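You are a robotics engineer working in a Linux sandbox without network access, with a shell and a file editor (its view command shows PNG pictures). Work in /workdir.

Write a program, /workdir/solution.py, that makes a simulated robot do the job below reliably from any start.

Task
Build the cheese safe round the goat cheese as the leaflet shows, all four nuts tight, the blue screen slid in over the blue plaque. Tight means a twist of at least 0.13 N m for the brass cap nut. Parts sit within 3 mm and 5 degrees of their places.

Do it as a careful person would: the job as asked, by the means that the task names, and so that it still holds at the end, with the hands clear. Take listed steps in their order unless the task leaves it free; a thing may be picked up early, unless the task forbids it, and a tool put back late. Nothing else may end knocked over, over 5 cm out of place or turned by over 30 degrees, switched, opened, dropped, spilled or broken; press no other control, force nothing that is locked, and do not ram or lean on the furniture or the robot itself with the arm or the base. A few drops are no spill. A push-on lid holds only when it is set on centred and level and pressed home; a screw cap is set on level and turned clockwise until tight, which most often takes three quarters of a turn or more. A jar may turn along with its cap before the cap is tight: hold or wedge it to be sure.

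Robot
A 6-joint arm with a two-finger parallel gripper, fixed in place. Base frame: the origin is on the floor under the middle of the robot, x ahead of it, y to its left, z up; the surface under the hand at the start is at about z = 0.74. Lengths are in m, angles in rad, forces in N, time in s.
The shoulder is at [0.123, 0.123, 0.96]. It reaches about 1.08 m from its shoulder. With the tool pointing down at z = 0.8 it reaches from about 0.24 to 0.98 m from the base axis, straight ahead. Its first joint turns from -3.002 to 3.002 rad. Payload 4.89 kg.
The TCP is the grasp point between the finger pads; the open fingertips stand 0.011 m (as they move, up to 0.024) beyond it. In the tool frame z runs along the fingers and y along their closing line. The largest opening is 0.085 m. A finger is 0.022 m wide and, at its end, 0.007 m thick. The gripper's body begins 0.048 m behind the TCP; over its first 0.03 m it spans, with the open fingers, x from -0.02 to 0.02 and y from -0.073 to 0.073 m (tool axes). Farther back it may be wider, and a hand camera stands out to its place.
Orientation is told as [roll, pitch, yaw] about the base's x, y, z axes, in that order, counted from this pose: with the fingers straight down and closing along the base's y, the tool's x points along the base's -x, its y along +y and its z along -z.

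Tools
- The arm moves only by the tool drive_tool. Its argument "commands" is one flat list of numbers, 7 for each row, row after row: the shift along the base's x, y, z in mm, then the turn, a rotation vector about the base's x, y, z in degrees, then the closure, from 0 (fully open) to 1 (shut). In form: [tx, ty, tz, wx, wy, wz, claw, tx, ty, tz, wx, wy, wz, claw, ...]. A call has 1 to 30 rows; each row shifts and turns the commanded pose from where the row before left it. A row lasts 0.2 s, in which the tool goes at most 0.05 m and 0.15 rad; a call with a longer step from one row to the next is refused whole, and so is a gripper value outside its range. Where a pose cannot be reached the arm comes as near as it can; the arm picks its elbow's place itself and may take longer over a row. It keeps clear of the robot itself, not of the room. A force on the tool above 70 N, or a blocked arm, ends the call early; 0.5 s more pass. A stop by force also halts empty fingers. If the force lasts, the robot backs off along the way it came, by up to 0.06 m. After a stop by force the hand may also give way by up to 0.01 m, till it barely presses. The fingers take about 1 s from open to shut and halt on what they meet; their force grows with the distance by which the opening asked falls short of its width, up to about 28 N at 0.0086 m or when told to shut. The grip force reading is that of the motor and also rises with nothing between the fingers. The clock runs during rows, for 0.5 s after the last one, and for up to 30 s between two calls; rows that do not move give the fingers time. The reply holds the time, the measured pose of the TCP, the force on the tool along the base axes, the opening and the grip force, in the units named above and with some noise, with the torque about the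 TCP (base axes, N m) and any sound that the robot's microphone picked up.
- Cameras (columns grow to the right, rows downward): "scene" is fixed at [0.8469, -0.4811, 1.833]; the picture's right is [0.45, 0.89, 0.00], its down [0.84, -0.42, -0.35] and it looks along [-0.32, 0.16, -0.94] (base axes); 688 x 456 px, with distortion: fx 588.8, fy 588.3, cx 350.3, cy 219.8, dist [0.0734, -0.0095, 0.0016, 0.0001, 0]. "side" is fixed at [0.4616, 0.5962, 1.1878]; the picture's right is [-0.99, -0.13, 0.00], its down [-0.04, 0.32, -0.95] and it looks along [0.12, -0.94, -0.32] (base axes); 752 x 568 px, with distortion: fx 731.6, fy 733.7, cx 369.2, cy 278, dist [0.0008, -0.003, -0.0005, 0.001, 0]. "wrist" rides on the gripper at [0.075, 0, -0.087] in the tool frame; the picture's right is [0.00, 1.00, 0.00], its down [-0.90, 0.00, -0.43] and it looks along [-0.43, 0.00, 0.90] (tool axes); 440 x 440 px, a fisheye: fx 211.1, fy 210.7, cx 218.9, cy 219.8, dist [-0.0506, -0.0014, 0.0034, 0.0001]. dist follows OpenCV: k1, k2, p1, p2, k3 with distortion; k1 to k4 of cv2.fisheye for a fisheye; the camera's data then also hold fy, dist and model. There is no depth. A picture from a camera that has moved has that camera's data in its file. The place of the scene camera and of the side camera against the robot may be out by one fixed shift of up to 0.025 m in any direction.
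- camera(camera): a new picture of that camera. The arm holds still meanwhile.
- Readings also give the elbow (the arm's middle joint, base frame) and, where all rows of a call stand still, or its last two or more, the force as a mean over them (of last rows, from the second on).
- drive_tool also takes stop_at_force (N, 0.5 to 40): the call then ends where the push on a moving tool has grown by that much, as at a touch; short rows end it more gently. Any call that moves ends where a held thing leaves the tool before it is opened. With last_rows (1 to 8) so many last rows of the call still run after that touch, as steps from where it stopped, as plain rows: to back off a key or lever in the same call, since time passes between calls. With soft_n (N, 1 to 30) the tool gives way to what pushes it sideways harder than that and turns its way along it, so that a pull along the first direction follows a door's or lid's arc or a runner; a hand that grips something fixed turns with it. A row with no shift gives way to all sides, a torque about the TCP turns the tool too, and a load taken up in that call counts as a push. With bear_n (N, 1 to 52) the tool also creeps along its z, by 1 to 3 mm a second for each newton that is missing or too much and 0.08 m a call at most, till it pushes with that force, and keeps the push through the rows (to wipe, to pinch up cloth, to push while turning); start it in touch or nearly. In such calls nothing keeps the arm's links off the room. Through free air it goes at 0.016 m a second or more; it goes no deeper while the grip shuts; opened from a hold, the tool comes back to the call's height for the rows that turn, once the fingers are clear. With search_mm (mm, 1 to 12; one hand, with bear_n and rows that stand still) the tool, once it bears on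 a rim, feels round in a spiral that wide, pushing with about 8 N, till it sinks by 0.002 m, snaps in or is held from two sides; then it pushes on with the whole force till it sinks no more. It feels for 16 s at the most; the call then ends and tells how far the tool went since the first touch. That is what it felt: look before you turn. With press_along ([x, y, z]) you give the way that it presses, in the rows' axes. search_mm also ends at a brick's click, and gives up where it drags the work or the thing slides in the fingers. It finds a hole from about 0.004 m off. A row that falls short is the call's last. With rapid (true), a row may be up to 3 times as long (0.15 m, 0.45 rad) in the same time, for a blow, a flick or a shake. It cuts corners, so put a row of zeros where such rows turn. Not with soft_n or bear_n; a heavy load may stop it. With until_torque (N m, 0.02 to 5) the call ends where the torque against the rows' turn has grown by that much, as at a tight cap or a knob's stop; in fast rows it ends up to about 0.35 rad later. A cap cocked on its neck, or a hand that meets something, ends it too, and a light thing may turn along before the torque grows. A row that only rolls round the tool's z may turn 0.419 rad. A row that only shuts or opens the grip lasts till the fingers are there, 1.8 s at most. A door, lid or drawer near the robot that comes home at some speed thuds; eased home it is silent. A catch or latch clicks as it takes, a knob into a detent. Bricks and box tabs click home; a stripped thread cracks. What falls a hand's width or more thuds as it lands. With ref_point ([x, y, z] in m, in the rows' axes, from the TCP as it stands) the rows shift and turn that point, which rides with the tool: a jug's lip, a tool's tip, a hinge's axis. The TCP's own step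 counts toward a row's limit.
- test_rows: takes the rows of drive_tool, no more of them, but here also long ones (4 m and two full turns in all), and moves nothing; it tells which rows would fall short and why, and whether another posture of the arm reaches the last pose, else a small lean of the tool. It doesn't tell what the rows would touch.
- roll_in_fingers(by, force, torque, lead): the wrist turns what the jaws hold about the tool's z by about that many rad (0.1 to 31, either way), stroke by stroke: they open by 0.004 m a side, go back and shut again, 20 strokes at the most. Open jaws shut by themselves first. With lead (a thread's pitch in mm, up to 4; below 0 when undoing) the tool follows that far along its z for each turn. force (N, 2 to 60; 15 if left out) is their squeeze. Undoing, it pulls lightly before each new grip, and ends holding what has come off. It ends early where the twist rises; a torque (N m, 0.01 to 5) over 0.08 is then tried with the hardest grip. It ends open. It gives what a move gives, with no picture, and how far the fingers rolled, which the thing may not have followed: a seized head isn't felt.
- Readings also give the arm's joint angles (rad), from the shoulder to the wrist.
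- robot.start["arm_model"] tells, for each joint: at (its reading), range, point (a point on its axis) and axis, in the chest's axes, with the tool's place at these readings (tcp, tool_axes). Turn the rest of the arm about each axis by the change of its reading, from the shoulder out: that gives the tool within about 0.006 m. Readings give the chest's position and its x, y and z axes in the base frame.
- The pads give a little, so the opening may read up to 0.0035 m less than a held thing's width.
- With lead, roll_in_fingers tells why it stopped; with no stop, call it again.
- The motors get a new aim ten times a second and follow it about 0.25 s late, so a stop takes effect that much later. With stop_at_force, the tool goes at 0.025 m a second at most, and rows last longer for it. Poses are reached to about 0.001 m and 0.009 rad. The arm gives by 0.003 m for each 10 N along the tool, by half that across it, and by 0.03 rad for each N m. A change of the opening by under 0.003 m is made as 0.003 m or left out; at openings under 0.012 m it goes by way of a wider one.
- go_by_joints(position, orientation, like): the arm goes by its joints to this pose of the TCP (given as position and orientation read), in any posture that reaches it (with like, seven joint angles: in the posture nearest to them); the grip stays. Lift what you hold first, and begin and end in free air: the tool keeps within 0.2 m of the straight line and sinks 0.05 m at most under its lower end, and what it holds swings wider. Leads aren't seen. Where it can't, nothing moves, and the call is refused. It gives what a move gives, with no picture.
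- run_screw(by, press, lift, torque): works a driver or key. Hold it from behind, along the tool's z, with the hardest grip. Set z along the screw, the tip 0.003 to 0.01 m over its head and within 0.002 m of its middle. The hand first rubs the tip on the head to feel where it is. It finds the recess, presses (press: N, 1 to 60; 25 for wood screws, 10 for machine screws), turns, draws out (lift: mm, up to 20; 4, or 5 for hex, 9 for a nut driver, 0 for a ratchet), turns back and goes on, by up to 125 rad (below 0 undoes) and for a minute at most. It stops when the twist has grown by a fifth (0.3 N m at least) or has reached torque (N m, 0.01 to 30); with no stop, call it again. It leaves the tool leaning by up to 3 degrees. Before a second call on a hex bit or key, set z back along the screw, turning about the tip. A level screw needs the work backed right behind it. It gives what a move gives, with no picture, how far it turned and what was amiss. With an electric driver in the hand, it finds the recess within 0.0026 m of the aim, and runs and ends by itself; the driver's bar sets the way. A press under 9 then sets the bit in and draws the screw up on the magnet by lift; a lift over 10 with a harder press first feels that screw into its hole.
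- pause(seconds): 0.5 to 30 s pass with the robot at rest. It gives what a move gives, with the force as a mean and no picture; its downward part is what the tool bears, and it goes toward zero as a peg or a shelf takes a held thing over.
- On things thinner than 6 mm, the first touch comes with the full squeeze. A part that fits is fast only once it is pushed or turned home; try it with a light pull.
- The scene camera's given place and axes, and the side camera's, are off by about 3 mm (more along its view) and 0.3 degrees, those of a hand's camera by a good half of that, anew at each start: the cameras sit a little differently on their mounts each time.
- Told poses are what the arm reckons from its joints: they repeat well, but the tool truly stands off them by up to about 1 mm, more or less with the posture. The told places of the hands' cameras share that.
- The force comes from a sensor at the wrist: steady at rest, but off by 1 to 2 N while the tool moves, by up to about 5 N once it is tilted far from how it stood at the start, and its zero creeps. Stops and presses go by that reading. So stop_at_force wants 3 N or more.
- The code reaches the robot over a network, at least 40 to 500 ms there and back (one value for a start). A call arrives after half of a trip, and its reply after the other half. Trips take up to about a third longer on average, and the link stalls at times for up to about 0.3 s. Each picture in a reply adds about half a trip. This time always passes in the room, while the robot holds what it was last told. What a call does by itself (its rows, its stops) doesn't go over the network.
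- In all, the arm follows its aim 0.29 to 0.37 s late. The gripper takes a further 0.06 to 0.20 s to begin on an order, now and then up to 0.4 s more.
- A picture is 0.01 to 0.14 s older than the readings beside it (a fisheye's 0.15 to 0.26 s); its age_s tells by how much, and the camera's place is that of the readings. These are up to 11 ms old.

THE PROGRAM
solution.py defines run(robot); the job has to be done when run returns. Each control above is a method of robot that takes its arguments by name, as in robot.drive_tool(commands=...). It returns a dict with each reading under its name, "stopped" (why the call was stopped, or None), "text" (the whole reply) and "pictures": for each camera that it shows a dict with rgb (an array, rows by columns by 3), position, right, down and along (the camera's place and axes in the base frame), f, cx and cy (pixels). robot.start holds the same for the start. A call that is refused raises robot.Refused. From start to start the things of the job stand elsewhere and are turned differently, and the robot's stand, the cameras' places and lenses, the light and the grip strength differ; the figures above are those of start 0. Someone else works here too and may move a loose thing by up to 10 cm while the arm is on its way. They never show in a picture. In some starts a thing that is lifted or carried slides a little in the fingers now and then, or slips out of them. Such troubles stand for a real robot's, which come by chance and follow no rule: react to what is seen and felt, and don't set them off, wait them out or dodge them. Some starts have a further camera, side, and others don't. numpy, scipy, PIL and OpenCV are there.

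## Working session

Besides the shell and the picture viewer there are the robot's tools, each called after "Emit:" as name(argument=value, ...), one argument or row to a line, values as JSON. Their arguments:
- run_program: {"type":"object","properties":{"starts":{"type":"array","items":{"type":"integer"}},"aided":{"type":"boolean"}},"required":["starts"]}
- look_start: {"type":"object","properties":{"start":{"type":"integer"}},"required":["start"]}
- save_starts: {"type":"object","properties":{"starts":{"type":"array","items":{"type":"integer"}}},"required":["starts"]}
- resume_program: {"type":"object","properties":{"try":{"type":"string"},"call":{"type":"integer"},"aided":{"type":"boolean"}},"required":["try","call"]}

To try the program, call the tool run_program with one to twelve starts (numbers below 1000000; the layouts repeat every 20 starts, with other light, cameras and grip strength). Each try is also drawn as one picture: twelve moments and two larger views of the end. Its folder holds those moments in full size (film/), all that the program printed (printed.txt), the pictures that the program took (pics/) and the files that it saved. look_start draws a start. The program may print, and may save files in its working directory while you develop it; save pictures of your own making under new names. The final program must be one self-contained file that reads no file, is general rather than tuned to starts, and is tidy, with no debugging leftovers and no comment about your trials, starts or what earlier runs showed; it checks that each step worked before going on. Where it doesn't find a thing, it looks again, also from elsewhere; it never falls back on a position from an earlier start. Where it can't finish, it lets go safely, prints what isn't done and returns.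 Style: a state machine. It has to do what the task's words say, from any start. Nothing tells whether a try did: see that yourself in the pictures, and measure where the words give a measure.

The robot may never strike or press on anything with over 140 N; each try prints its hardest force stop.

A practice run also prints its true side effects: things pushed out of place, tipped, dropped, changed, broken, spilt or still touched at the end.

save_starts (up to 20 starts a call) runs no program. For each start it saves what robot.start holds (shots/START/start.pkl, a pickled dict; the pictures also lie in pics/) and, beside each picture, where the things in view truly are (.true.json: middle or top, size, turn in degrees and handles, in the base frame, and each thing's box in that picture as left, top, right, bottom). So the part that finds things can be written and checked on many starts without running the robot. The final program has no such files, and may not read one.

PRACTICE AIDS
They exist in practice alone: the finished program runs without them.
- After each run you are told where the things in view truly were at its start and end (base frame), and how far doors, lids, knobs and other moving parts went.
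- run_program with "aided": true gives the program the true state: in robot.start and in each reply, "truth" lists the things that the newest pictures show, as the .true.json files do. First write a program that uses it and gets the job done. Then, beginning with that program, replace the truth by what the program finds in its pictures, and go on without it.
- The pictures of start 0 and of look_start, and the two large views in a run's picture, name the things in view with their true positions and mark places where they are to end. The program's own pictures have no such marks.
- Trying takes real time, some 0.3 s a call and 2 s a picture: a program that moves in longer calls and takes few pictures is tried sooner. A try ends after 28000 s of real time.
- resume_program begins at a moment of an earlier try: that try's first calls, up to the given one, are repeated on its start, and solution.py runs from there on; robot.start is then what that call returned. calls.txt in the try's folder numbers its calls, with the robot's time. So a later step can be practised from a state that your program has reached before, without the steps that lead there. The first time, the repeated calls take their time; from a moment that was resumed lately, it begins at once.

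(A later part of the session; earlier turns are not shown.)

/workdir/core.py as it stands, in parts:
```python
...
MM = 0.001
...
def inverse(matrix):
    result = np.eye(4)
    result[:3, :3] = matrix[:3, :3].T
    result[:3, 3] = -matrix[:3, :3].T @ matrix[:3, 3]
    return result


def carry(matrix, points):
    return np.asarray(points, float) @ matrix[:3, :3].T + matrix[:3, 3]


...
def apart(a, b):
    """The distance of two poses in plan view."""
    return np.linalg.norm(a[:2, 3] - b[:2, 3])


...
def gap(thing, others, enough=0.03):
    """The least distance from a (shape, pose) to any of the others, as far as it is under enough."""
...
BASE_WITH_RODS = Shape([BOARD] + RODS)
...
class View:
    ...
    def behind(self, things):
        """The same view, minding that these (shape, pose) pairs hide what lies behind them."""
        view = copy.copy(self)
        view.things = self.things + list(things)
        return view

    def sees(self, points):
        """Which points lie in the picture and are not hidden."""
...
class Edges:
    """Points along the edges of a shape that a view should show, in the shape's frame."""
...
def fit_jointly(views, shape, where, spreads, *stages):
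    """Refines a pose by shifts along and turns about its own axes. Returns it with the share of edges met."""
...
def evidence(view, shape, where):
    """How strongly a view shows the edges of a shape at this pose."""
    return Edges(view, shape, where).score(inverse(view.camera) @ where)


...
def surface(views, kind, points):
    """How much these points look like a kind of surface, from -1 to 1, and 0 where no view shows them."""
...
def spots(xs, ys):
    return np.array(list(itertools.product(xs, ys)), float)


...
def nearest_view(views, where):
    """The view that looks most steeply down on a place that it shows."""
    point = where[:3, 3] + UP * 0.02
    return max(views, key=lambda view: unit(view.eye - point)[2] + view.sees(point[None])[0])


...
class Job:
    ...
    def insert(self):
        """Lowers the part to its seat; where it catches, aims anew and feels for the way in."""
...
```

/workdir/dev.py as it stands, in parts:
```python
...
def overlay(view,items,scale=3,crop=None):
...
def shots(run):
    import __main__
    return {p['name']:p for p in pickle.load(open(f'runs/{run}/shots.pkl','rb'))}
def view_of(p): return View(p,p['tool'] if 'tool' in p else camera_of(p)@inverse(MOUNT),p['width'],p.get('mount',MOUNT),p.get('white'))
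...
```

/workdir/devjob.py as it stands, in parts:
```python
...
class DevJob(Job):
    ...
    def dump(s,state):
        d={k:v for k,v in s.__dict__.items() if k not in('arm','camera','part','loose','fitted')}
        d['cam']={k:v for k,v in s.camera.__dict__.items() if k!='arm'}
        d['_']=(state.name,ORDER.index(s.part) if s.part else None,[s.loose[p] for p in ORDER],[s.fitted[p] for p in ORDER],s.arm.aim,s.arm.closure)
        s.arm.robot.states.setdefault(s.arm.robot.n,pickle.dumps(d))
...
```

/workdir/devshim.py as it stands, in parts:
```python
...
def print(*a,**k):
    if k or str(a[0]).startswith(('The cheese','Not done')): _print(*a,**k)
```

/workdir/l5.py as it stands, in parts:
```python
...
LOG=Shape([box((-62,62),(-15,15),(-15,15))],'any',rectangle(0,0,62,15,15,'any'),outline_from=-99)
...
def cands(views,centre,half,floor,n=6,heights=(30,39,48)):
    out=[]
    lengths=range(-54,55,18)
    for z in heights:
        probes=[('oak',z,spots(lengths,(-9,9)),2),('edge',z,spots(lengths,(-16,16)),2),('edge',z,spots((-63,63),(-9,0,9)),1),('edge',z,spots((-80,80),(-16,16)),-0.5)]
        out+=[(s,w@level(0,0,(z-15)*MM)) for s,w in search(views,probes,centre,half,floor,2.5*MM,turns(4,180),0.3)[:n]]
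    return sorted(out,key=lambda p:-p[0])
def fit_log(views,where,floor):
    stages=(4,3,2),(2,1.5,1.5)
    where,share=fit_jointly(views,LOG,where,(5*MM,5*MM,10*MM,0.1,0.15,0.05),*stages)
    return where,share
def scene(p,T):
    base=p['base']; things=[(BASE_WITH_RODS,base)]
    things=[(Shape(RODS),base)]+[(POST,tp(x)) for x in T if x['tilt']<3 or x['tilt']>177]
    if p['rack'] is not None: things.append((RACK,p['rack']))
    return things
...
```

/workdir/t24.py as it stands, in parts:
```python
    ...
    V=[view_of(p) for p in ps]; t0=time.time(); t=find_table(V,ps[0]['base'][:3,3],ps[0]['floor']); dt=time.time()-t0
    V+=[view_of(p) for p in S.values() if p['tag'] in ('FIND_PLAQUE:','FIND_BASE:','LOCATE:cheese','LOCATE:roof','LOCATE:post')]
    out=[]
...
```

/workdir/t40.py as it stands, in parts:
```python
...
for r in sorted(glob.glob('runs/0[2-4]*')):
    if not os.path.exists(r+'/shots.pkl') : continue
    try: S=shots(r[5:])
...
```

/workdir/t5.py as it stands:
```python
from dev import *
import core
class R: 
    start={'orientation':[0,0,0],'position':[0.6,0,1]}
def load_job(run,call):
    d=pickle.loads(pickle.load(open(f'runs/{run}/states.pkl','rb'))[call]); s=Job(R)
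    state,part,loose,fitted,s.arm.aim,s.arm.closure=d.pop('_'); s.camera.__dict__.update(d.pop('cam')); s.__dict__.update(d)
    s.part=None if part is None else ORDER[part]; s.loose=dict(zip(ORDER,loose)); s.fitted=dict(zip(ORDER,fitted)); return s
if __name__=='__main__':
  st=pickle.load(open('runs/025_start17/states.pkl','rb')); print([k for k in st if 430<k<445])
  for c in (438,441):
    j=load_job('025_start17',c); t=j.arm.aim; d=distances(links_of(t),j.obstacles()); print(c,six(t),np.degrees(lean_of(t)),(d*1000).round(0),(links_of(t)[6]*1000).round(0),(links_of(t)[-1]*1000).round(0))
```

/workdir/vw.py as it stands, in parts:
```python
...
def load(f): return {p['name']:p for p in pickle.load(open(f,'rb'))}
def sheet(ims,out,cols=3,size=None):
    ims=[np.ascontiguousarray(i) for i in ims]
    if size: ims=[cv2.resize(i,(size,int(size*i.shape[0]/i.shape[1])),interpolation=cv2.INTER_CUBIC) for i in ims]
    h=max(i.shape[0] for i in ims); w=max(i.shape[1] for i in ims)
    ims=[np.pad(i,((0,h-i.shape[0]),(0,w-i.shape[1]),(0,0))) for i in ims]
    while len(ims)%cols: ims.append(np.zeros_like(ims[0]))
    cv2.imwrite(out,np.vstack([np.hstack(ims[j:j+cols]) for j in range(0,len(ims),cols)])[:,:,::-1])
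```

```bash
cd /workdir; cat > l6.py <<'E'
from l5 import *
def axis_err(where,x):
    return np.linalg.norm(where[:3,3]-x['centre'])*1000, np.degrees(np.arccos(abs(where[2,0])))-min(x['tilt'],180-x['tilt'])
if __name__=='__main__':
    cases=pickle.load(open('posts.pkl','rb')); t0=time.time()
    print(cases[0][3][0])
    for run,tag,ps,T in cases:
        L=[x for x in T if 20<x['tilt']<160]
        views=[view_of(p).behind(scene(p,T)) for p in ps]; floor=ps[0]['floor']
        C=cands(views,ps[0]['base'][:3,3],0.22,floor,4)
        print(run,tag,[('z%d t%d'%((x['centre'][2]-0.74)*1000,x['tilt'])) for x in L])
        for s,w in C[:6]:
            f,share=fit_log(views,w,floor)
            ev=[evidence(v,LOG,f) for v in views]
            x=min(L,key=lambda x:np.linalg.norm(f[:3,3]-x['centre'])) if L else None
            e=axis_err(f,x) if x else (999,0)
            print('    %.2f share %.2f ev %s  err %.1f mm %.1f deg  z %.0f %s'%(s,share,np.round(ev,2),*e,(f[2,3]-floor)*1000,'TRUE' if e[0]<4 else ''))
    print(time.time()-t0)
E
python3 l6.py > /tmp/l6.txt; head -120 /tmp/l6.txt; tail -1 /tmp/l6.txt
```

```text
{'name': 'grooved post', 'centre': [0.751, -0.394, 0.802], 'size': [0.03, 0.03, 0.124], 'yaw': 8.0, 'tilt': 0, 'foot_top_z': [0.74, 0.864]}
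050_start400 DATA ['z33 t90']
    0.59 share 0.90 ev [0.85 0.83 0.68 0.71]  err 1.1 mm -0.4 deg  z 33 TRUE
    0.57 share 0.90 ev [0.85 0.83 0.68 0.71]  err 1.1 mm -0.4 deg  z 33 TRUE
    0.51 share 0.90 ev [0.85 0.83 0.68 0.71]  err 1.1 mm -0.3 deg  z 33 TRUE
    0.47 share 0.70 ev [0.68 0.63 0.48 0.57]  err 42.4 mm -0.0 deg  z 33 
    0.47 share 0.41 ev [0.54 0.51 0.44 0.41]  err 61.2 mm -0.5 deg  z 17 
    0.46 share 0.68 ev [0.67 0.64 0.48 0.57]  err 42.9 mm -0.0 deg  z 33 
051_start401 DATA ['z21 t90']
    0.78 share 0.64 ev [-1.    0.86  0.85  0.85]  err 9.7 mm -0.4 deg  z 12 
    0.75 share 0.71 ev [-1.    0.87  0.85  0.86]  err 5.9 mm -4.3 deg  z 25 
    0.72 share 0.81 ev [-1.    0.84  0.84  0.8 ]  err 17.6 mm -2.7 deg  z 34 
    0.49 share 0.36 ev [0.35 0.38 0.44 0.3 ]  err 162.2 mm -2.7 deg  z 21 
    0.47 share 0.35 ev [0.34 0.41 0.43 0.3 ]  err 162.8 mm -3.3 deg  z 15 
    0.47 share 0.65 ev [0.66 0.5  0.48 0.43]  err 130.5 mm -1.0 deg  z 6 
051_start402 DATA ['z15 t90']
    0.74 share 0.95 ev [0.86 0.83 0.88 0.96]  err 1.6 mm -0.4 deg  z 15 TRUE
    0.64 share 0.95 ev [0.85 0.83 0.88 0.96]  err 1.5 mm -0.3 deg  z 15 TRUE
    0.48 share 0.58 ev [ 0.55 -1.    0.43  0.63]  err 396.0 mm -3.2 deg  z 17 
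    0.47 share 0.43 ev [ 0.45 -1.    0.41  0.67]  err 385.8 mm -1.2 deg  z 26 
    0.46 share 0.59 ev [ 0.52 -1.    0.42  0.67]  err 379.5 mm -1.8 deg  z 33 
    0.45 share 0.94 ev [0.85 0.83 0.88 0.96]  err 1.4 mm -0.3 deg  z 15 TRUE
051_start403 DATA ['z15 t90']
    0.61 share 0.94 ev [0.86 0.72 0.67 0.91]  err 1.1 mm -0.3 deg  z 16 TRUE
    0.58 share 0.95 ev [0.86 0.72 0.69 0.89]  err 1.1 mm -0.2 deg  z 17 TRUE
    0.57 share 0.47 ev [ 0.43  0.65 -1.    0.6 ]  err 116.7 mm -1.1 deg  z 21 
    0.55 share 0.43 ev [ 0.44  0.65 -1.    0.68]  err 118.5 mm -0.4 deg  z 30 
    0.54 share 0.48 ev [0.61 0.47 0.66 0.74]  err 66.2 mm -3.6 deg  z 18 
    0.51 share 0.51 ev [ 0.56  0.5  -1.    0.73]  err 118.1 mm -7.9 deg  z 25 
051_start404 DATA ['z15 t90']
    0.59 share 0.61 ev [-1.    0.79  0.67  0.64]  err 178.9 mm -0.9 deg  z 30 
    0.59 share 0.59 ev [-1.    0.56  0.67  0.56]  err 175.3 mm -8.2 deg  z 21 
    0.59 share 0.65 ev [-1.    0.78  0.69  0.7 ]  err 180.0 mm -2.6 deg  z 25 
    0.57 share 0.85 ev [ 0.82 -1.    0.87  0.76]  err 7.1 mm -2.7 deg  z 15 
    0.53 share 0.82 ev [ 0.79 -1.    0.8   0.64]  err 21.0 mm -1.4 deg  z 14 
    0.47 share 0.85 ev [ 0.81 -1.    0.87  0.76]  err 7.8 mm -2.5 deg  z 16 
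051_start405 DATA ['z15 t90']
    0.71 share 0.99 ev [1.   0.99 0.99 1.  ]  err 3.3 mm -1.0 deg  z 13 TRUE
    0.63 share 0.99 ev [1.   0.98 0.99 1.  ]  err 3.0 mm -0.4 deg  z 14 TRUE
    0.54 share 0.99 ev [1.   0.99 0.99 1.  ]  err 2.3 mm -1.4 deg  z 14 TRUE
    0.52 share 0.48 ev [0.45 0.4  0.38 0.35]  err 46.5 mm -4.9 deg  z 12 
    0.51 share 0.34 ev [0.46 0.44 0.39 0.37]  err 51.6 mm -0.2 deg  z 23 
    0.51 share 0.45 ev [0.68 0.46 0.42 0.3 ]  err 61.6 mm -4.1 deg  z 33 
051_start406 DATA ['z15 t90']
    0.82 share 0.99 ev [0.97 1.   0.99 0.93]  err 1.6 mm -0.3 deg  z 15 TRUE
    0.76 share 0.99 ev [0.98 1.   0.99 0.93]  err 1.2 mm -0.3 deg  z 15 TRUE
    0.68 share 0.99 ev [0.98 1.   0.99 0.94]  err 1.0 mm -0.3 deg  z 16 TRUE
    0.43 share 0.40 ev [0.38 0.5  0.48 0.34]  err 165.6 mm -0.9 deg  z 30 
    0.43 share 0.37 ev [0.32 0.49 0.42 0.35]  err 165.2 mm -1.6 deg  z 27 
    0.42 share 0.47 ev [0.41 0.46 0.57 0.55]  err 138.0 mm -2.3 deg  z 4 
051_start407 DATA ['z15 t90']
    0.80 share 0.99 ev [0.99 0.98 0.96 1.  ]  err 1.2 mm -1.2 deg  z 16 TRUE
    0.72 share 0.67 ev [0.9  0.86 0.85 0.88]  err 5.3 mm -0.3 deg  z 16 
    0.62 share 0.60 ev [0.88 0.76 0.83 0.88]  err 15.2 mm -0.5 deg  z 23 
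    0.56 share 0.48 ev [0.55 0.79 0.13 0.67]  err 297.9 mm -1.4 deg  z 29 
    0.56 share 0.46 ev [0.52 0.83 0.13 0.55]  err 298.9 mm -0.6 deg  z 18 
    0.55 share 0.62 ev [0.33 0.73 0.13 0.59]  err 301.7 mm -1.7 deg  z 17 
051_start408 DATA []
    0.56 share 0.44 ev [-1.    0.47  0.34  0.81]  err 999.0 mm 0.0 deg  z 6 
    0.53 share 0.47 ev [0.46 0.48 0.55 0.43]  err 999.0 mm 0.0 deg  z 16 
    0.52 share 0.50 ev [-1.    0.58  0.56  0.44]  err 999.0 mm 0.0 deg  z 19 
    0.52 share 0.53 ev [0.44 0.44 0.54 0.49]  err 999.0 mm 0.0 deg  z 18 
    0.52 share 0.63 ev [-1.    0.53 -1.    0.85]  err 999.0 mm 0.0 deg  z 36 
    0.50 share 0.63 ev [-1.    0.5  -1.    0.83]  err 999.0 mm 0.0 deg  z 28 
051_start409 DATA ['z15 t90']
    0.77 share 0.96 ev [0.99 0.88 0.98 1.  ]  err 2.6 mm -0.0 deg  z 14 TRUE
    0.70 share 0.96 ev [0.99 0.88 0.98 1.  ]  err 2.2 mm -0.2 deg  z 14 TRUE
    0.62 share 0.77 ev [0.84 0.85 0.97 1.  ]  err 8.4 mm -0.6 deg  z 21 
    0.45 share 0.52 ev [0.51 0.5  0.45 0.47]  err 272.8 mm -2.4 deg  z 9 
    0.45 share 0.51 ev [0.57 0.37 0.47 0.51]  err 277.8 mm -0.1 deg  z 4 
    0.45 share 0.54 ev [0.55 0.49 0.46 0.35]  err 220.0 mm -0.2 deg  z 6 
051_start410 DATA ['z15 t90']
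    0.59 share 0.42 ev [ 0.48 -1.    0.81  0.61]  err 353.1 mm -12.5 deg  z 32 
    0.58 share 0.40 ev [ 0.36 -1.    0.71  0.61]  err 355.6 mm -3.6 deg  z 17 
    0.54 share 0.47 ev [ 0.35 -1.    0.69  0.48]  err 349.5 mm -1.4 deg  z 36 
    0.42 share 0.50 ev [0.55 0.67 0.45 0.46]  err 252.3 mm -2.2 deg  z 6 
    0.40 share 0.39 ev [0.55 0.42 0.5  0.41]  err 326.1 mm -4.8 deg  z 10 
    0.40 share 0.36 ev [0.31 0.46 0.43 0.39]  err 194.9 mm -8.3 deg  z 10 
051_start411 DATA ['z15 t90']
    0.80 share 0.96 ev [0.96 0.95 0.91 1.  ]  err 1.2 mm -0.2 deg  z 15 TRUE
    0.70 share 0.96 ev [0.96 0.95 0.91 1.  ]  err 1.0 mm -0.3 deg  z 15 TRUE
    0.54 share 0.95 ev [0.96 0.95 0.91 1.  ]  err 0.7 mm -0.4 deg  z 16 TRUE
    0.44 share 0.59 ev [0.54 0.53 0.49 0.49]  err 212.7 mm -0.4 deg  z 6 
    0.43 share 0.41 ev [0.53 0.52 0.49 0.54]  err 287.5 mm -5.0 deg  z 17 
    0.43 share 0.54 ev [0.52 0.45 0.52 0.48]  err 116.2 mm -0.3 deg  z 3 
051_start412 DATA ['z15 t90']
    0.75 share 0.96 ev [0.83 0.79 0.83 0.77]  err 1.5 mm -0.2 deg  z 15 TRUE
    0.62 share 0.96 ev [0.83 0.79 0.83 0.77]  err 1.4 mm -0.2 deg  z 15 TRUE
    0.42 share 0.97 ev [0.83 0.79 0.83 0.76]  err 1.4 mm -0.2 deg  z 15 TRUE
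    0.40 share 0.42 ev [0.47 0.44 0.61 0.5 ]  err 57.9 mm -11.0 deg  z 16 
    0.39 share 0.40 ev [0.53 0.49 0.39 0.35]  err 187.2 mm -8.9 deg  z 12 
    0.38 share 0.47 ev [0.56 0.48 0.44 0.42]  err 307.0 mm -0.1 deg  z 4 
052_start413 DATA2 []
    0.49 share 0.60 ev [0.49 0.51 0.68 0.64]  err 999.0 mm 0.0 deg  z 3 
    0.46 share 0.43 ev [0.52 0.56 0.55 0.52]  err 999.0 mm 0.0 deg  z 14 
    0.46 share 0.61 ev [ 0.64  0.59 -1.   -1.  ]  err 999.0 mm 0.0 deg  z 16 
    0.45 share 0.60 ev [ 0.54  0.69 -1.   -1.  ]  err 999.0 mm 0.0 deg  z 31 
    0.45 share 0.55 ev [ 0.59  0.54 -1.   -1.  ]  err 999.0 mm 0.0 deg  z 33 
    0.43 share 0.43 ev [0.5  0.55 0.51 0.39]  err 999.0 mm 0.0 deg  z 25 
052_start413 DATA3 ['z18 t83']
    0.51 share 0.65 ev [0.6  0.54 0.66 0.62]  err 298.9 mm 6.1 deg  z 2 
    0.47 share 0.57 ev [ 0.57  0.78 -1.   -1.  ]  err 400.1 mm 5.0 deg  z 33 
    0.47 share 0.60 ev [0.66 0.55 0.48 0.48]  err 344.0 mm 3.9 deg  z 4 
    0.46 share 0.68 ev [ 0.62  0.72 -1.   -1.  ]  err 409.6 mm 3.7 deg  z 10 
    0.45 share 0.52 ev [0.41 0.61 0.68 0.44]  err 286.3 mm -0.8 deg  z 29 
    0.45 share 0.59 ev [ 0.6   0.57 -1.   -1.  ]  err 405.9 mm 5.3 deg  z 24 
052_start414 DATA1 ['z30 t102']
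    0.66 share 0.85 ev [0.89 0.89 0.88 0.76]  err 2.8 mm 0.1 deg  z 28 TRUE
    0.65 share 0.84 ev [0.89 0.89 0.88 0.76]  err 2.8 mm 0.1 deg  z 28 TRUE
    0.56 share 0.70 ev [0.84 0.85 0.82 0.68]  err 4.8 mm 4.4 deg  z 31 
    0.51 share 0.59 ev [0.52 0.55 0.46 0.46]  err 82.1 mm 7.7 deg  z 9 
    0.49 share 0.45 ev [0.38 0.44 0.49 0.51]  err 40.6 mm 9.4 deg  z 7 
    0.48 share 0.43 ev [0.49 0.53 0.38 0.36]  err 74.7 mm 11.9 deg  z 27 
052_start414 DATA2 ['z33 t90', 'z30 t102']
    0.65 share 0.89 ev [0.85 0.88 0.88 0.75]  err 2.1 mm 0.1 deg  z 29 TRUE
    0.64 share 0.89 ev [0.85 0.88 0.88 0.75]  err 2.1 mm 0.1 deg  z 29 TRUE
    0.58 share 0.92 ev [0.75 0.83 0.74 0.77]  err 2.5 mm -1.1 deg  z 32 TRUE
    0.56 share 0.75 ev [0.72 0.81 0.75 0.67]  err 7.7 mm 1.3 deg  z 31 
    0.53 share 0.92 ev [0.75 0.83 0.74 0.76]  err 2.5 mm -1.1 deg  z 32 TRUE
    0.49 share 0.48 ev [0.53 0.49 0.44 0.4 ]  err 81.2 mm 3.5 deg  z 13 
34.756192445755005
```

```bash
cd /workdir; cat > l7.py <<'E'
from l6 import *
def fit_log(views,where,floor):
    stages=(5,4,3,2),(2,1.5,1.5)
    where,share=fit_jointly(views,LOG,where,(5*MM,5*MM,10*MM,0.1,0.15,0.05),*stages)
    return where,share
def find(views,centre,half,floor):
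    out=[]
    for s,w in cands(views,centre,half,floor,5):
        f,share=fit_log(views,w,floor); out.append((share,s,f))
    return sorted(out,key=lambda p:-p[0])
if __name__=='__main__':
    cases=pickle.load(open('posts.pkl','rb')); t0=time.time()
    for run,tag,ps,T in cases:
        L=[x for x in T if 20<x['tilt']<160]
        V=[view_of(p).behind(scene(p,T)) for p in ps]; floor=ps[0]['floor']; base=ps[0]['base']
        s=''
        for views in (V,V[::2]):
            F=find(views,base[:3,3],0.22,floor)
            for x in L:
                m=[(sh,*axis_err(f,x)) for sh,sc,f in F if axis_err(f,x)[0]<25]
                s+=' | %s t%d: '%(np.round(carry(inverse(base),x['centre'])*1000).astype(int),x['tilt'])+('%.2f e%.1f %.0f°'%m[0] if m else 'NONE')
            s+=' F%.2f ||'%max([0]+[sh for sh,sc,f in F if all(axis_err(f,x)[0]>25 for x in L)])
        print(run[-3:],tag,s)
    print(time.time()-t0)
E
python3 l7.py
```

```text
400 DATA  | [-8  3 34] t90: 0.90 e1.1 -0° F0.70 || | [-8  3 34] t90: 0.91 e0.6 -0° F0.67 ||
401 DATA  | [ -59 -169   22] t90: 0.80 e17.4 -2° F0.65 || | [ -59 -169   22] t90: 0.71 e20.2 -4° F0.67 ||
402 DATA  | [-55 140  16] t90: 0.95 e1.6 -0° F0.62 || | [-55 140  16] t90: 0.92 e1.1 -0° F0.50 ||
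403 DATA  | [-81 194  16] t90: 0.96 e1.1 -0° F0.55 || | [-81 194  16] t90: 0.97 e0.9 -0° F0.79 ||
404 DATA  | [ 152 -184   16] t90: 0.85 e7.7 -3° F0.72 || | [ 152 -184   16] t90: 0.73 e20.8 -2° F0.82 ||
405 DATA  | [-121 -128   16] t90: 0.99 e3.3 -1° F0.61 || | [-121 -128   16] t90: 1.00 e3.3 -2° F0.59 ||
406 DATA  | [202  35  16] t90: 0.99 e1.6 -0° F0.59 || | [202  35  16] t90: 0.98 e1.3 -1° F0.62 ||
407 DATA  | [-233   42   16] t90: 0.99 e1.2 -1° F0.61 || | [-233   42   16] t90: 0.98 e1.3 -1° F0.58 ||
408 DATA  F0.67 || F0.59 ||
409 DATA  | [ 90 170  16] t90: 0.96 e2.2 -0° F0.53 || | [ 90 170  16] t90: 0.97 e3.6 -0° F0.58 ||
410 DATA  | [278   0  14] t90: NONE F0.55 || | [278   0  14] t90: NONE F0.60 ||
411 DATA  | [-198   -8   15] t90: 0.96 e1.0 -0° F0.58 || | [-198   -8   15] t90: 0.97 e0.9 -1° F0.61 ||
412 DATA  | [ 133 -172   16] t90: 0.97 e1.4 -0° F0.56 || | [ 133 -172   16] t90: 0.95 e1.6 -0° F0.61 ||
413 DATA2  F0.67 || F0.84 ||
413 DATA3  | [-165 -197   19] t83: NONE F0.70 || | [-165 -197   19] t83: NONE F0.76 ||
414 DATA1  | [  32 -119   31] t102: 0.85 e2.8 0° F0.57 || | [  32 -119   31] t102: 0.91 e2.5 -0° F0.56 ||
414 DATA2  | [ 3 21 34] t90: 0.92 e2.5 -1° | [  32 -119   31] t102: 0.90 e2.0 0° F0.66 || | [ 3 21 34] t90: 0.95 e2.8 -1° | [  32 -119   31] t102: 0.96 e2.1 0° F0.61 ||
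415 DATA1  | [-133  -85   27] t100: 0.93 e0.3 -0° F0.60 || | [-133  -85   27] t100: 0.87 e4.2 9° F0.61 ||
415 DATA2  | [-133  -85   27] t100: 0.95 e1.4 0° | [ 20 195  24] t90: 0.95 e1.9 -0° F0.60 || | [-133  -85   27] t100: 0.86 e3.9 8° | [ 20 195  24] t90: 0.96 e1.1 -0° F0.72 ||
416 DATA1  | [14 35 33] t90: 0.88 e1.0 -1° F0.72 || | [14 35 33] t90: 0.84 e1.3 -1° F0.65 ||
416 DATA2  | [14 35 33] t90: 0.89 e0.8 -0° F0.80 || | [14 35 33] t90: 0.88 e0.7 -1° F0.88 ||
416 DATA3  | [14 35 33] t90: 0.86 e0.6 -1° | [-69 -11  33] t90: 0.92 e0.3 -0° F0.64 || | [14 35 33] t90: 0.86 e0.5 -0° | [-69 -11  33] t90: 0.95 e0.2 -0° F0.67 ||
417 DATA1  | [ -6 -79  34] t90: 0.87 e0.7 -0° F0.56 || | [ -6 -79  34] t90: 0.86 e1.1 -0° F0.59 ||
417 DATA2  | [ -6 -78  34] t90: 0.74 e1.4 -0° F0.56 || | [ -6 -78  34] t90: 0.70 e0.9 -1° F0.63 ||
417 DATA3  | [ -6 -78  34] t90: 0.73 e1.0 -0° F0.56 || | [ -6 -78  34] t90: 0.73 e0.7 -1° F0.66 ||
418 DATA1  | [ -3 -76  33] t90: 0.90 e1.1 -0° F0.74 || | [ -3 -76  33] t90: 0.95 e1.3 -2° F0.81 ||
418 DATA2  | [ -3 -75  33] t90: 0.88 e1.4 -0° F0.72 || | [ -3 -75  33] t90: 0.93 e2.6 -0° F0.84 ||
419 DATA1  | [ -31 -126   29] t102: 0.87 e1.1 1° F0.62 || | [ -31 -126   29] t102: 0.84 e11.6 10° F0.68 ||
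419 DATA2  | [ -32 -126   29] t102: 0.79 e16.3 -0° | [-75 182  16] t90: 0.94 e0.8 -0° F0.66 || | [ -32 -126   29] t102: 0.82 e9.1 11° | [-75 182  16] t90: 0.99 e1.5 -0° F0.68 ||
420 DATA1  | [ 52 224  17] t90: 0.88 e0.9 -1° F0.56 || | [ 52 224  17] t90: 0.90 e1.7 -2° F0.75 ||
420 DATA2  | [ 53 224  17] t90: 0.89 e4.3 -2° | [ 65 -56  35] t90: 0.92 e3.1 -1° F0.59 || | [ 53 224  17] t90: 0.62 e4.4 -2° | [ 65 -56  35] t90: 0.98 e2.7 -0° F0.70 ||
421 DATA1  | [145 -53  27] t100: 0.88 e0.7 0° F0.59 || | [145 -53  27] t100: 0.88 e0.2 0° F0.75 ||
421 DATA2  | [22 70 34] t90: 0.94 e0.4 -0° | [146 -53  27] t100: 0.93 e0.6 0° F0.65 || | [22 70 34] t90: 0.93 e0.3 -0° | [146 -53  27] t100: 0.93 e1.9 1° F0.67 ||
422 DATA1  | [ 33 182  16] t90: 0.95 e1.6 -0° F0.78 || | [ 33 182  16] t90: 0.94 e2.2 -1° F0.77 ||
422 DATA3  | [ 33 182  16] t90: 0.93 e3.1 -1° | [ -71 -157   16] t90: 0.93 e0.9 -0° F0.83 || | [ 33 182  16] t90: 0.94 e2.5 -1° | [ -71 -157   16] t90: 0.96 e2.1 -0° F0.57 ||
423 DATA2  F0.65 || F0.71 ||
423 DATA3  | [-173  -23   15] t90: 0.98 e0.6 -0° F0.65 || | [-173  -23   15] t90: 1.00 e0.9 -2° F0.69 ||
424 DATA1  F0.57 || F0.84 ||
424 DATA2  | [-14   3  31] t90: 0.81 e1.7 -0° F0.69 || | [-14   3  31] t90: 0.77 e2.9 -0° F0.57 ||
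81.48552632331848
```

```bash
cd /workdir; cat > l8.py <<'E'
from l7 import *
cases=pickle.load(open('posts.pkl','rb')); t0=time.time(); ims=[]
for run,tag,ps,T in cases:
    L=[x for x in T if 20<x['tilt']<160]
    V=[view_of(p).behind(scene(p,T)) for p in ps]; floor=ps[0]['floor']; base=ps[0]['base']
    for views in (V,V[::2]):
        seen=[]
        for sh,sc,f in find(views,base[:3,3],0.22,floor):
            e=min([axis_err(f,x)[0] for x in L]+[999])
            if sh>0.72 and not any(apart(f,g)<0.02 for g in seen):
                seen.append(f)
                top=carry(f,np.insert(spots(range(-54,55,18),(-9,0,9)),2,15,axis=1)*MM)
                oak=surface(views,'oak',top).mean(); low=(carry(f,LOG.points)[:,2].min()-floor)*1000
                g=gap((LOG,f),[(BASE_WITH_RODS,base)])*1000
                vis=np.mean([v.sees(top).mean() for v in views]); n=sum(len(Edges(v,LOG,f).points) for v in views)
                if e>6 or oak<0.5 or abs(g)>3 and abs(low)>3 or g<-3 or low<-4: print(run[-3:],tag,len(views),'sh %.2f sc %.2f e %.0f oak %.2f low %.0f gap %.0f vis %.2f n %d'%(sh,sc,e,oak,low,g,vis,n),np.round(carry(inverse(base),f[:3,3])*1000))
                if e>25 and sh>0.78: ims.append(overlay(nearest_view(views,f),[(LOG,f)],2,50))
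sheet(ims,'v/a.png',4,330)
E
python3 l8.py
```

```text
401 DATA 4 sh 0.80 sc 0.72 e 17 oak 0.92 low 15 gap -2 vis 0.51 n 262 [ -59. -157.   34.]
403 DATA 2 sh 0.79 sc 0.65 e 119 oak 0.85 low 23 gap 30 vis 0.10 n 38 [ 34. 214.  39.]
404 DATA 4 sh 0.85 sc 0.47 e 8 oak 0.90 low -2 gap 18 vis 0.60 n 240 [ 148. -178.   16.]
404 DATA 4 sh 0.72 sc 0.59 e 180 oak 0.69 low 6 gap 30 vis 0.08 n 114 [ -23. -223.   29.]
404 DATA 2 sh 0.82 sc 0.47 e 177 oak 0.82 low -2 gap 30 vis 0.00 n 16 [ -19. -231.   16.]
404 DATA 2 sh 0.73 sc 0.58 e 21 oak 0.87 low -4 gap 9 vis 0.79 n 147 [ 140. -167.   14.]
405 DATA 4 sh 0.99 sc 0.71 e 3 oak 0.89 low -3 gap 11 vis 0.37 n 222 [-122. -129.   13.]
405 DATA 2 sh 1.00 sc 0.73 e 3 oak 0.90 low -4 gap 11 vis 0.31 n 111 [-122. -130.   13.]
413 DATA2 2 sh 0.84 sc 0.49 e 999 oak 0.50 low 8 gap 7 vis 0.07 n 32 [174.  31.  26.]
413 DATA3 2 sh 0.76 sc 0.52 e 409 oak 0.38 low 5 gap 6 vis 0.07 n 30 [173.  32.  25.]
413 DATA3 2 sh 0.73 sc 0.46 e 32 oak 0.52 low -5 gap 29 vis 0.74 n 211 [-142. -177.   11.]
415 DATA1 2 sh 0.87 sc 0.71 e 4 oak 0.80 low 9 gap -6 vis 0.57 n 165 [-133.  -89.   29.]
415 DATA2 4 sh 0.95 sc 0.57 e 2 oak 0.99 low 8 gap 29 vis 1.00 n 483 [ 19. 196.  23.]
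415 DATA2 2 sh 0.96 sc 0.57 e 1 oak 0.99 low 8 gap 28 vis 1.00 n 233 [ 19. 195.  24.]
415 DATA2 2 sh 0.86 sc 0.73 e 4 oak 0.85 low 7 gap -6 vis 0.57 n 163 [-135.  -88.   28.]
416 DATA2 4 sh 0.80 sc 0.54 e 204 oak 0.40 low 0 gap 19 vis 0.01 n 10 [-120.  188.   17.]
416 DATA2 2 sh 0.88 sc 0.62 e 191 oak 0.64 low 11 gap 13 vis 0.05 n 17 [-110.  180.   28.]
418 DATA1 4 sh 0.74 sc 0.60 e 26 oak 0.69 low 17 gap -8 vis 0.95 n 650 [ 23. -74.  33.]
418 DATA1 2 sh 0.95 sc 0.65 e 1 oak 0.48 low 16 gap -2 vis 1.00 n 315 [ -2. -75.  33.]
418 DATA1 2 sh 0.81 sc 0.59 e 38 oak 0.53 low 17 gap -12 vis 0.69 n 234 [-41. -76.  33.]
418 DATA2 2 sh 0.84 sc 0.62 e 37 oak 0.68 low 20 gap -12 vis 0.71 n 238 [-39. -76.  35.]
419 DATA1 2 sh 0.84 sc 0.70 e 12 oak 0.80 low -1 gap -13 vis 0.76 n 244 [ -31. -125.   17.]
419 DATA2 4 sh 0.79 sc 0.65 e 16 oak 0.90 low 4 gap 0 vis 0.92 n 521 [ -30. -110.   32.]
419 DATA2 2 sh 0.82 sc 0.69 e 9 oak 0.80 low 3 gap -13 vis 0.79 n 249 [ -32. -124.   20.]
420 DATA1 2 sh 0.75 sc 0.65 e 81 oak 0.56 low 15 gap 30 vis 0.29 n 77 [110. 171.  36.]
420 DATA1 2 sh 0.74 sc 0.71 e 27 oak 0.93 low 18 gap 30 vis 0.50 n 124 [ 58. 204.  35.]
420 DATA2 4 sh 0.89 sc 0.76 e 4 oak 0.97 low -4 gap 30 vis 0.40 n 214 [ 54. 226.  14.]
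421 DATA1 2 sh 0.75 sc 0.67 e 68 oak 0.62 low 17 gap -14 vis 0.07 n 44 [ 111. -111.   34.]
421 DATA1 2 sh 0.74 sc 0.55 e 95 oak 0.58 low 14 gap 19 vis 0.07 n 48 [ 111. -141.   29.]
422 DATA1 4 sh 0.78 sc 0.56 e 341 oak 0.72 low 2 gap 30 vis 0.04 n 49 [299. -32.  20.]
422 DATA1 2 sh 0.77 sc 0.42 e 31 oak 0.53 low -2 gap 30 vis 1.00 n 214 [ 34. 214.  16.]
422 DATA3 4 sh 0.83 sc 0.53 e 343 oak 0.63 low 0 gap 30 vis 0.04 n 61 [300. -33.  21.]
422 DATA3 4 sh 0.83 sc 0.43 e 35 oak 0.57 low -3 gap 30 vis 0.71 n 329 [ 35. 217.  14.]
424 DATA1 2 sh 0.84 sc 0.44 e 999 oak 0.55 low 9 gap 30 vis 0.05 n 37 [ -12. -224.   30.]
424 DATA2 2 sh 0.77 sc 0.57 e 3 oak 0.65 low 14 gap -4 vis 1.00 n 325 [-12.   0.  30.]
```

```bash
cd /workdir; cat > t47.py <<'E'
from t5 import *
import glob,collections,os
cases=[]
for r in sorted(glob.glob('runs/0[2-5]*')):
    if not os.path.exists(r+'/shots.pkl'): continue
    try: S=shots(r[5:])
    except Exception as e: continue
    groups=[]; last=None
    for p in S.values():
        if 'tool' not in p or 'rack' not in p or 'truth' not in p['read']: last=None; continue
        key=p['tag']
        if key!=last or key.startswith('LOCATE'): groups.append((key,[]))
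        groups[-1][1].append(p); last=key
    for key,ps in groups:
        if not(key in('SURVEY:post','LOCATE:post','APPROACH:post') or key=='DATA2' and r[5:8] in('050','051')): continue
        T=[]
        for p in ps:
            for x in p['read']['truth']:
                if x['name']=='grooved post' and not any(np.linalg.norm(np.subtract(x['centre'],y['centre']))<0.003 for y in T): T.append(x)
        if any(20<x['tilt']<160 for x in T) and (key.startswith(('SURVEY','DATA')) or any(20<x['tilt']<160 and np.linalg.norm(x['centre'][:2]-ps[0]['tool'][:2,3])<0.09 for x in T)): cases.append((r[5:],key,ps,T))
pickle.dump(cases,open('posts2.pkl','wb'))
print(collections.Counter(c[1] for c in cases))
for c in cases:
    if not c[1].startswith(('LOC','APP')): print(c[0],c[1],len(c[2]),c[2][0]['name'],[(np.round(carry(inverse(c[2][0]['base']),x['centre'])*1000).astype(int).tolist(),x['tilt']) for x in c[3] if 20<x['tilt']<160])
E
python3 t47.py
```

```text
Counter({'LOCATE:post': 16, 'DATA2': 12, 'SURVEY:post': 9, 'APPROACH:post': 9})
026_start17 SURVEY:post 3 148 [([-176, 397, 16], 90)]
044_start307 SURVEY:post 3 145 [([62, 162, 15], 90)]
044_start307 SURVEY:post 22 153 [([62, 162, 15], 90)]
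044_start307 SURVEY:post 11 200 [([62, 162, 15], 90)]
044_start307 SURVEY:post 11 224 [([62, 162, 15], 90)]
044_start307 SURVEY:post 11 248 [([62, 162, 15], 90)]
044_start307 SURVEY:post 11 272 [([62, 162, 15], 90)]
044_start307 SURVEY:post 11 296 [([62, 162, 15], 90)]
044_start307 SURVEY:post 11 320 [([62, 162, 15], 90)]
050_start400 DATA2 11 62 [([-8, 3, 34], 90)]
051_start401 DATA2 11 123 [([-59, -169, 22], 90)]
051_start402 DATA2 11 70 [([-55, 140, 16], 90)]
051_start403 DATA2 11 102 [([-81, 194, 16], 90)]
051_start404 DATA2 3 117 [([152, -184, 16], 90)]
051_start405 DATA2 11 132 [([-121, -128, 16], 90)]
051_start406 DATA2 3 96 [([202, 35, 16], 90)]
051_start407 DATA2 3 68 [([-233, 42, 16], 90)]
051_start409 DATA2 3 133 [([90, 170, 16], 90)]
051_start410 DATA2 11 53 [([278, 0, 14], 90)]
051_start411 DATA2 3 115 [([-198, -8, 15], 90)]
051_start412 DATA2 3 55 [([133, -172, 16], 90)]
```

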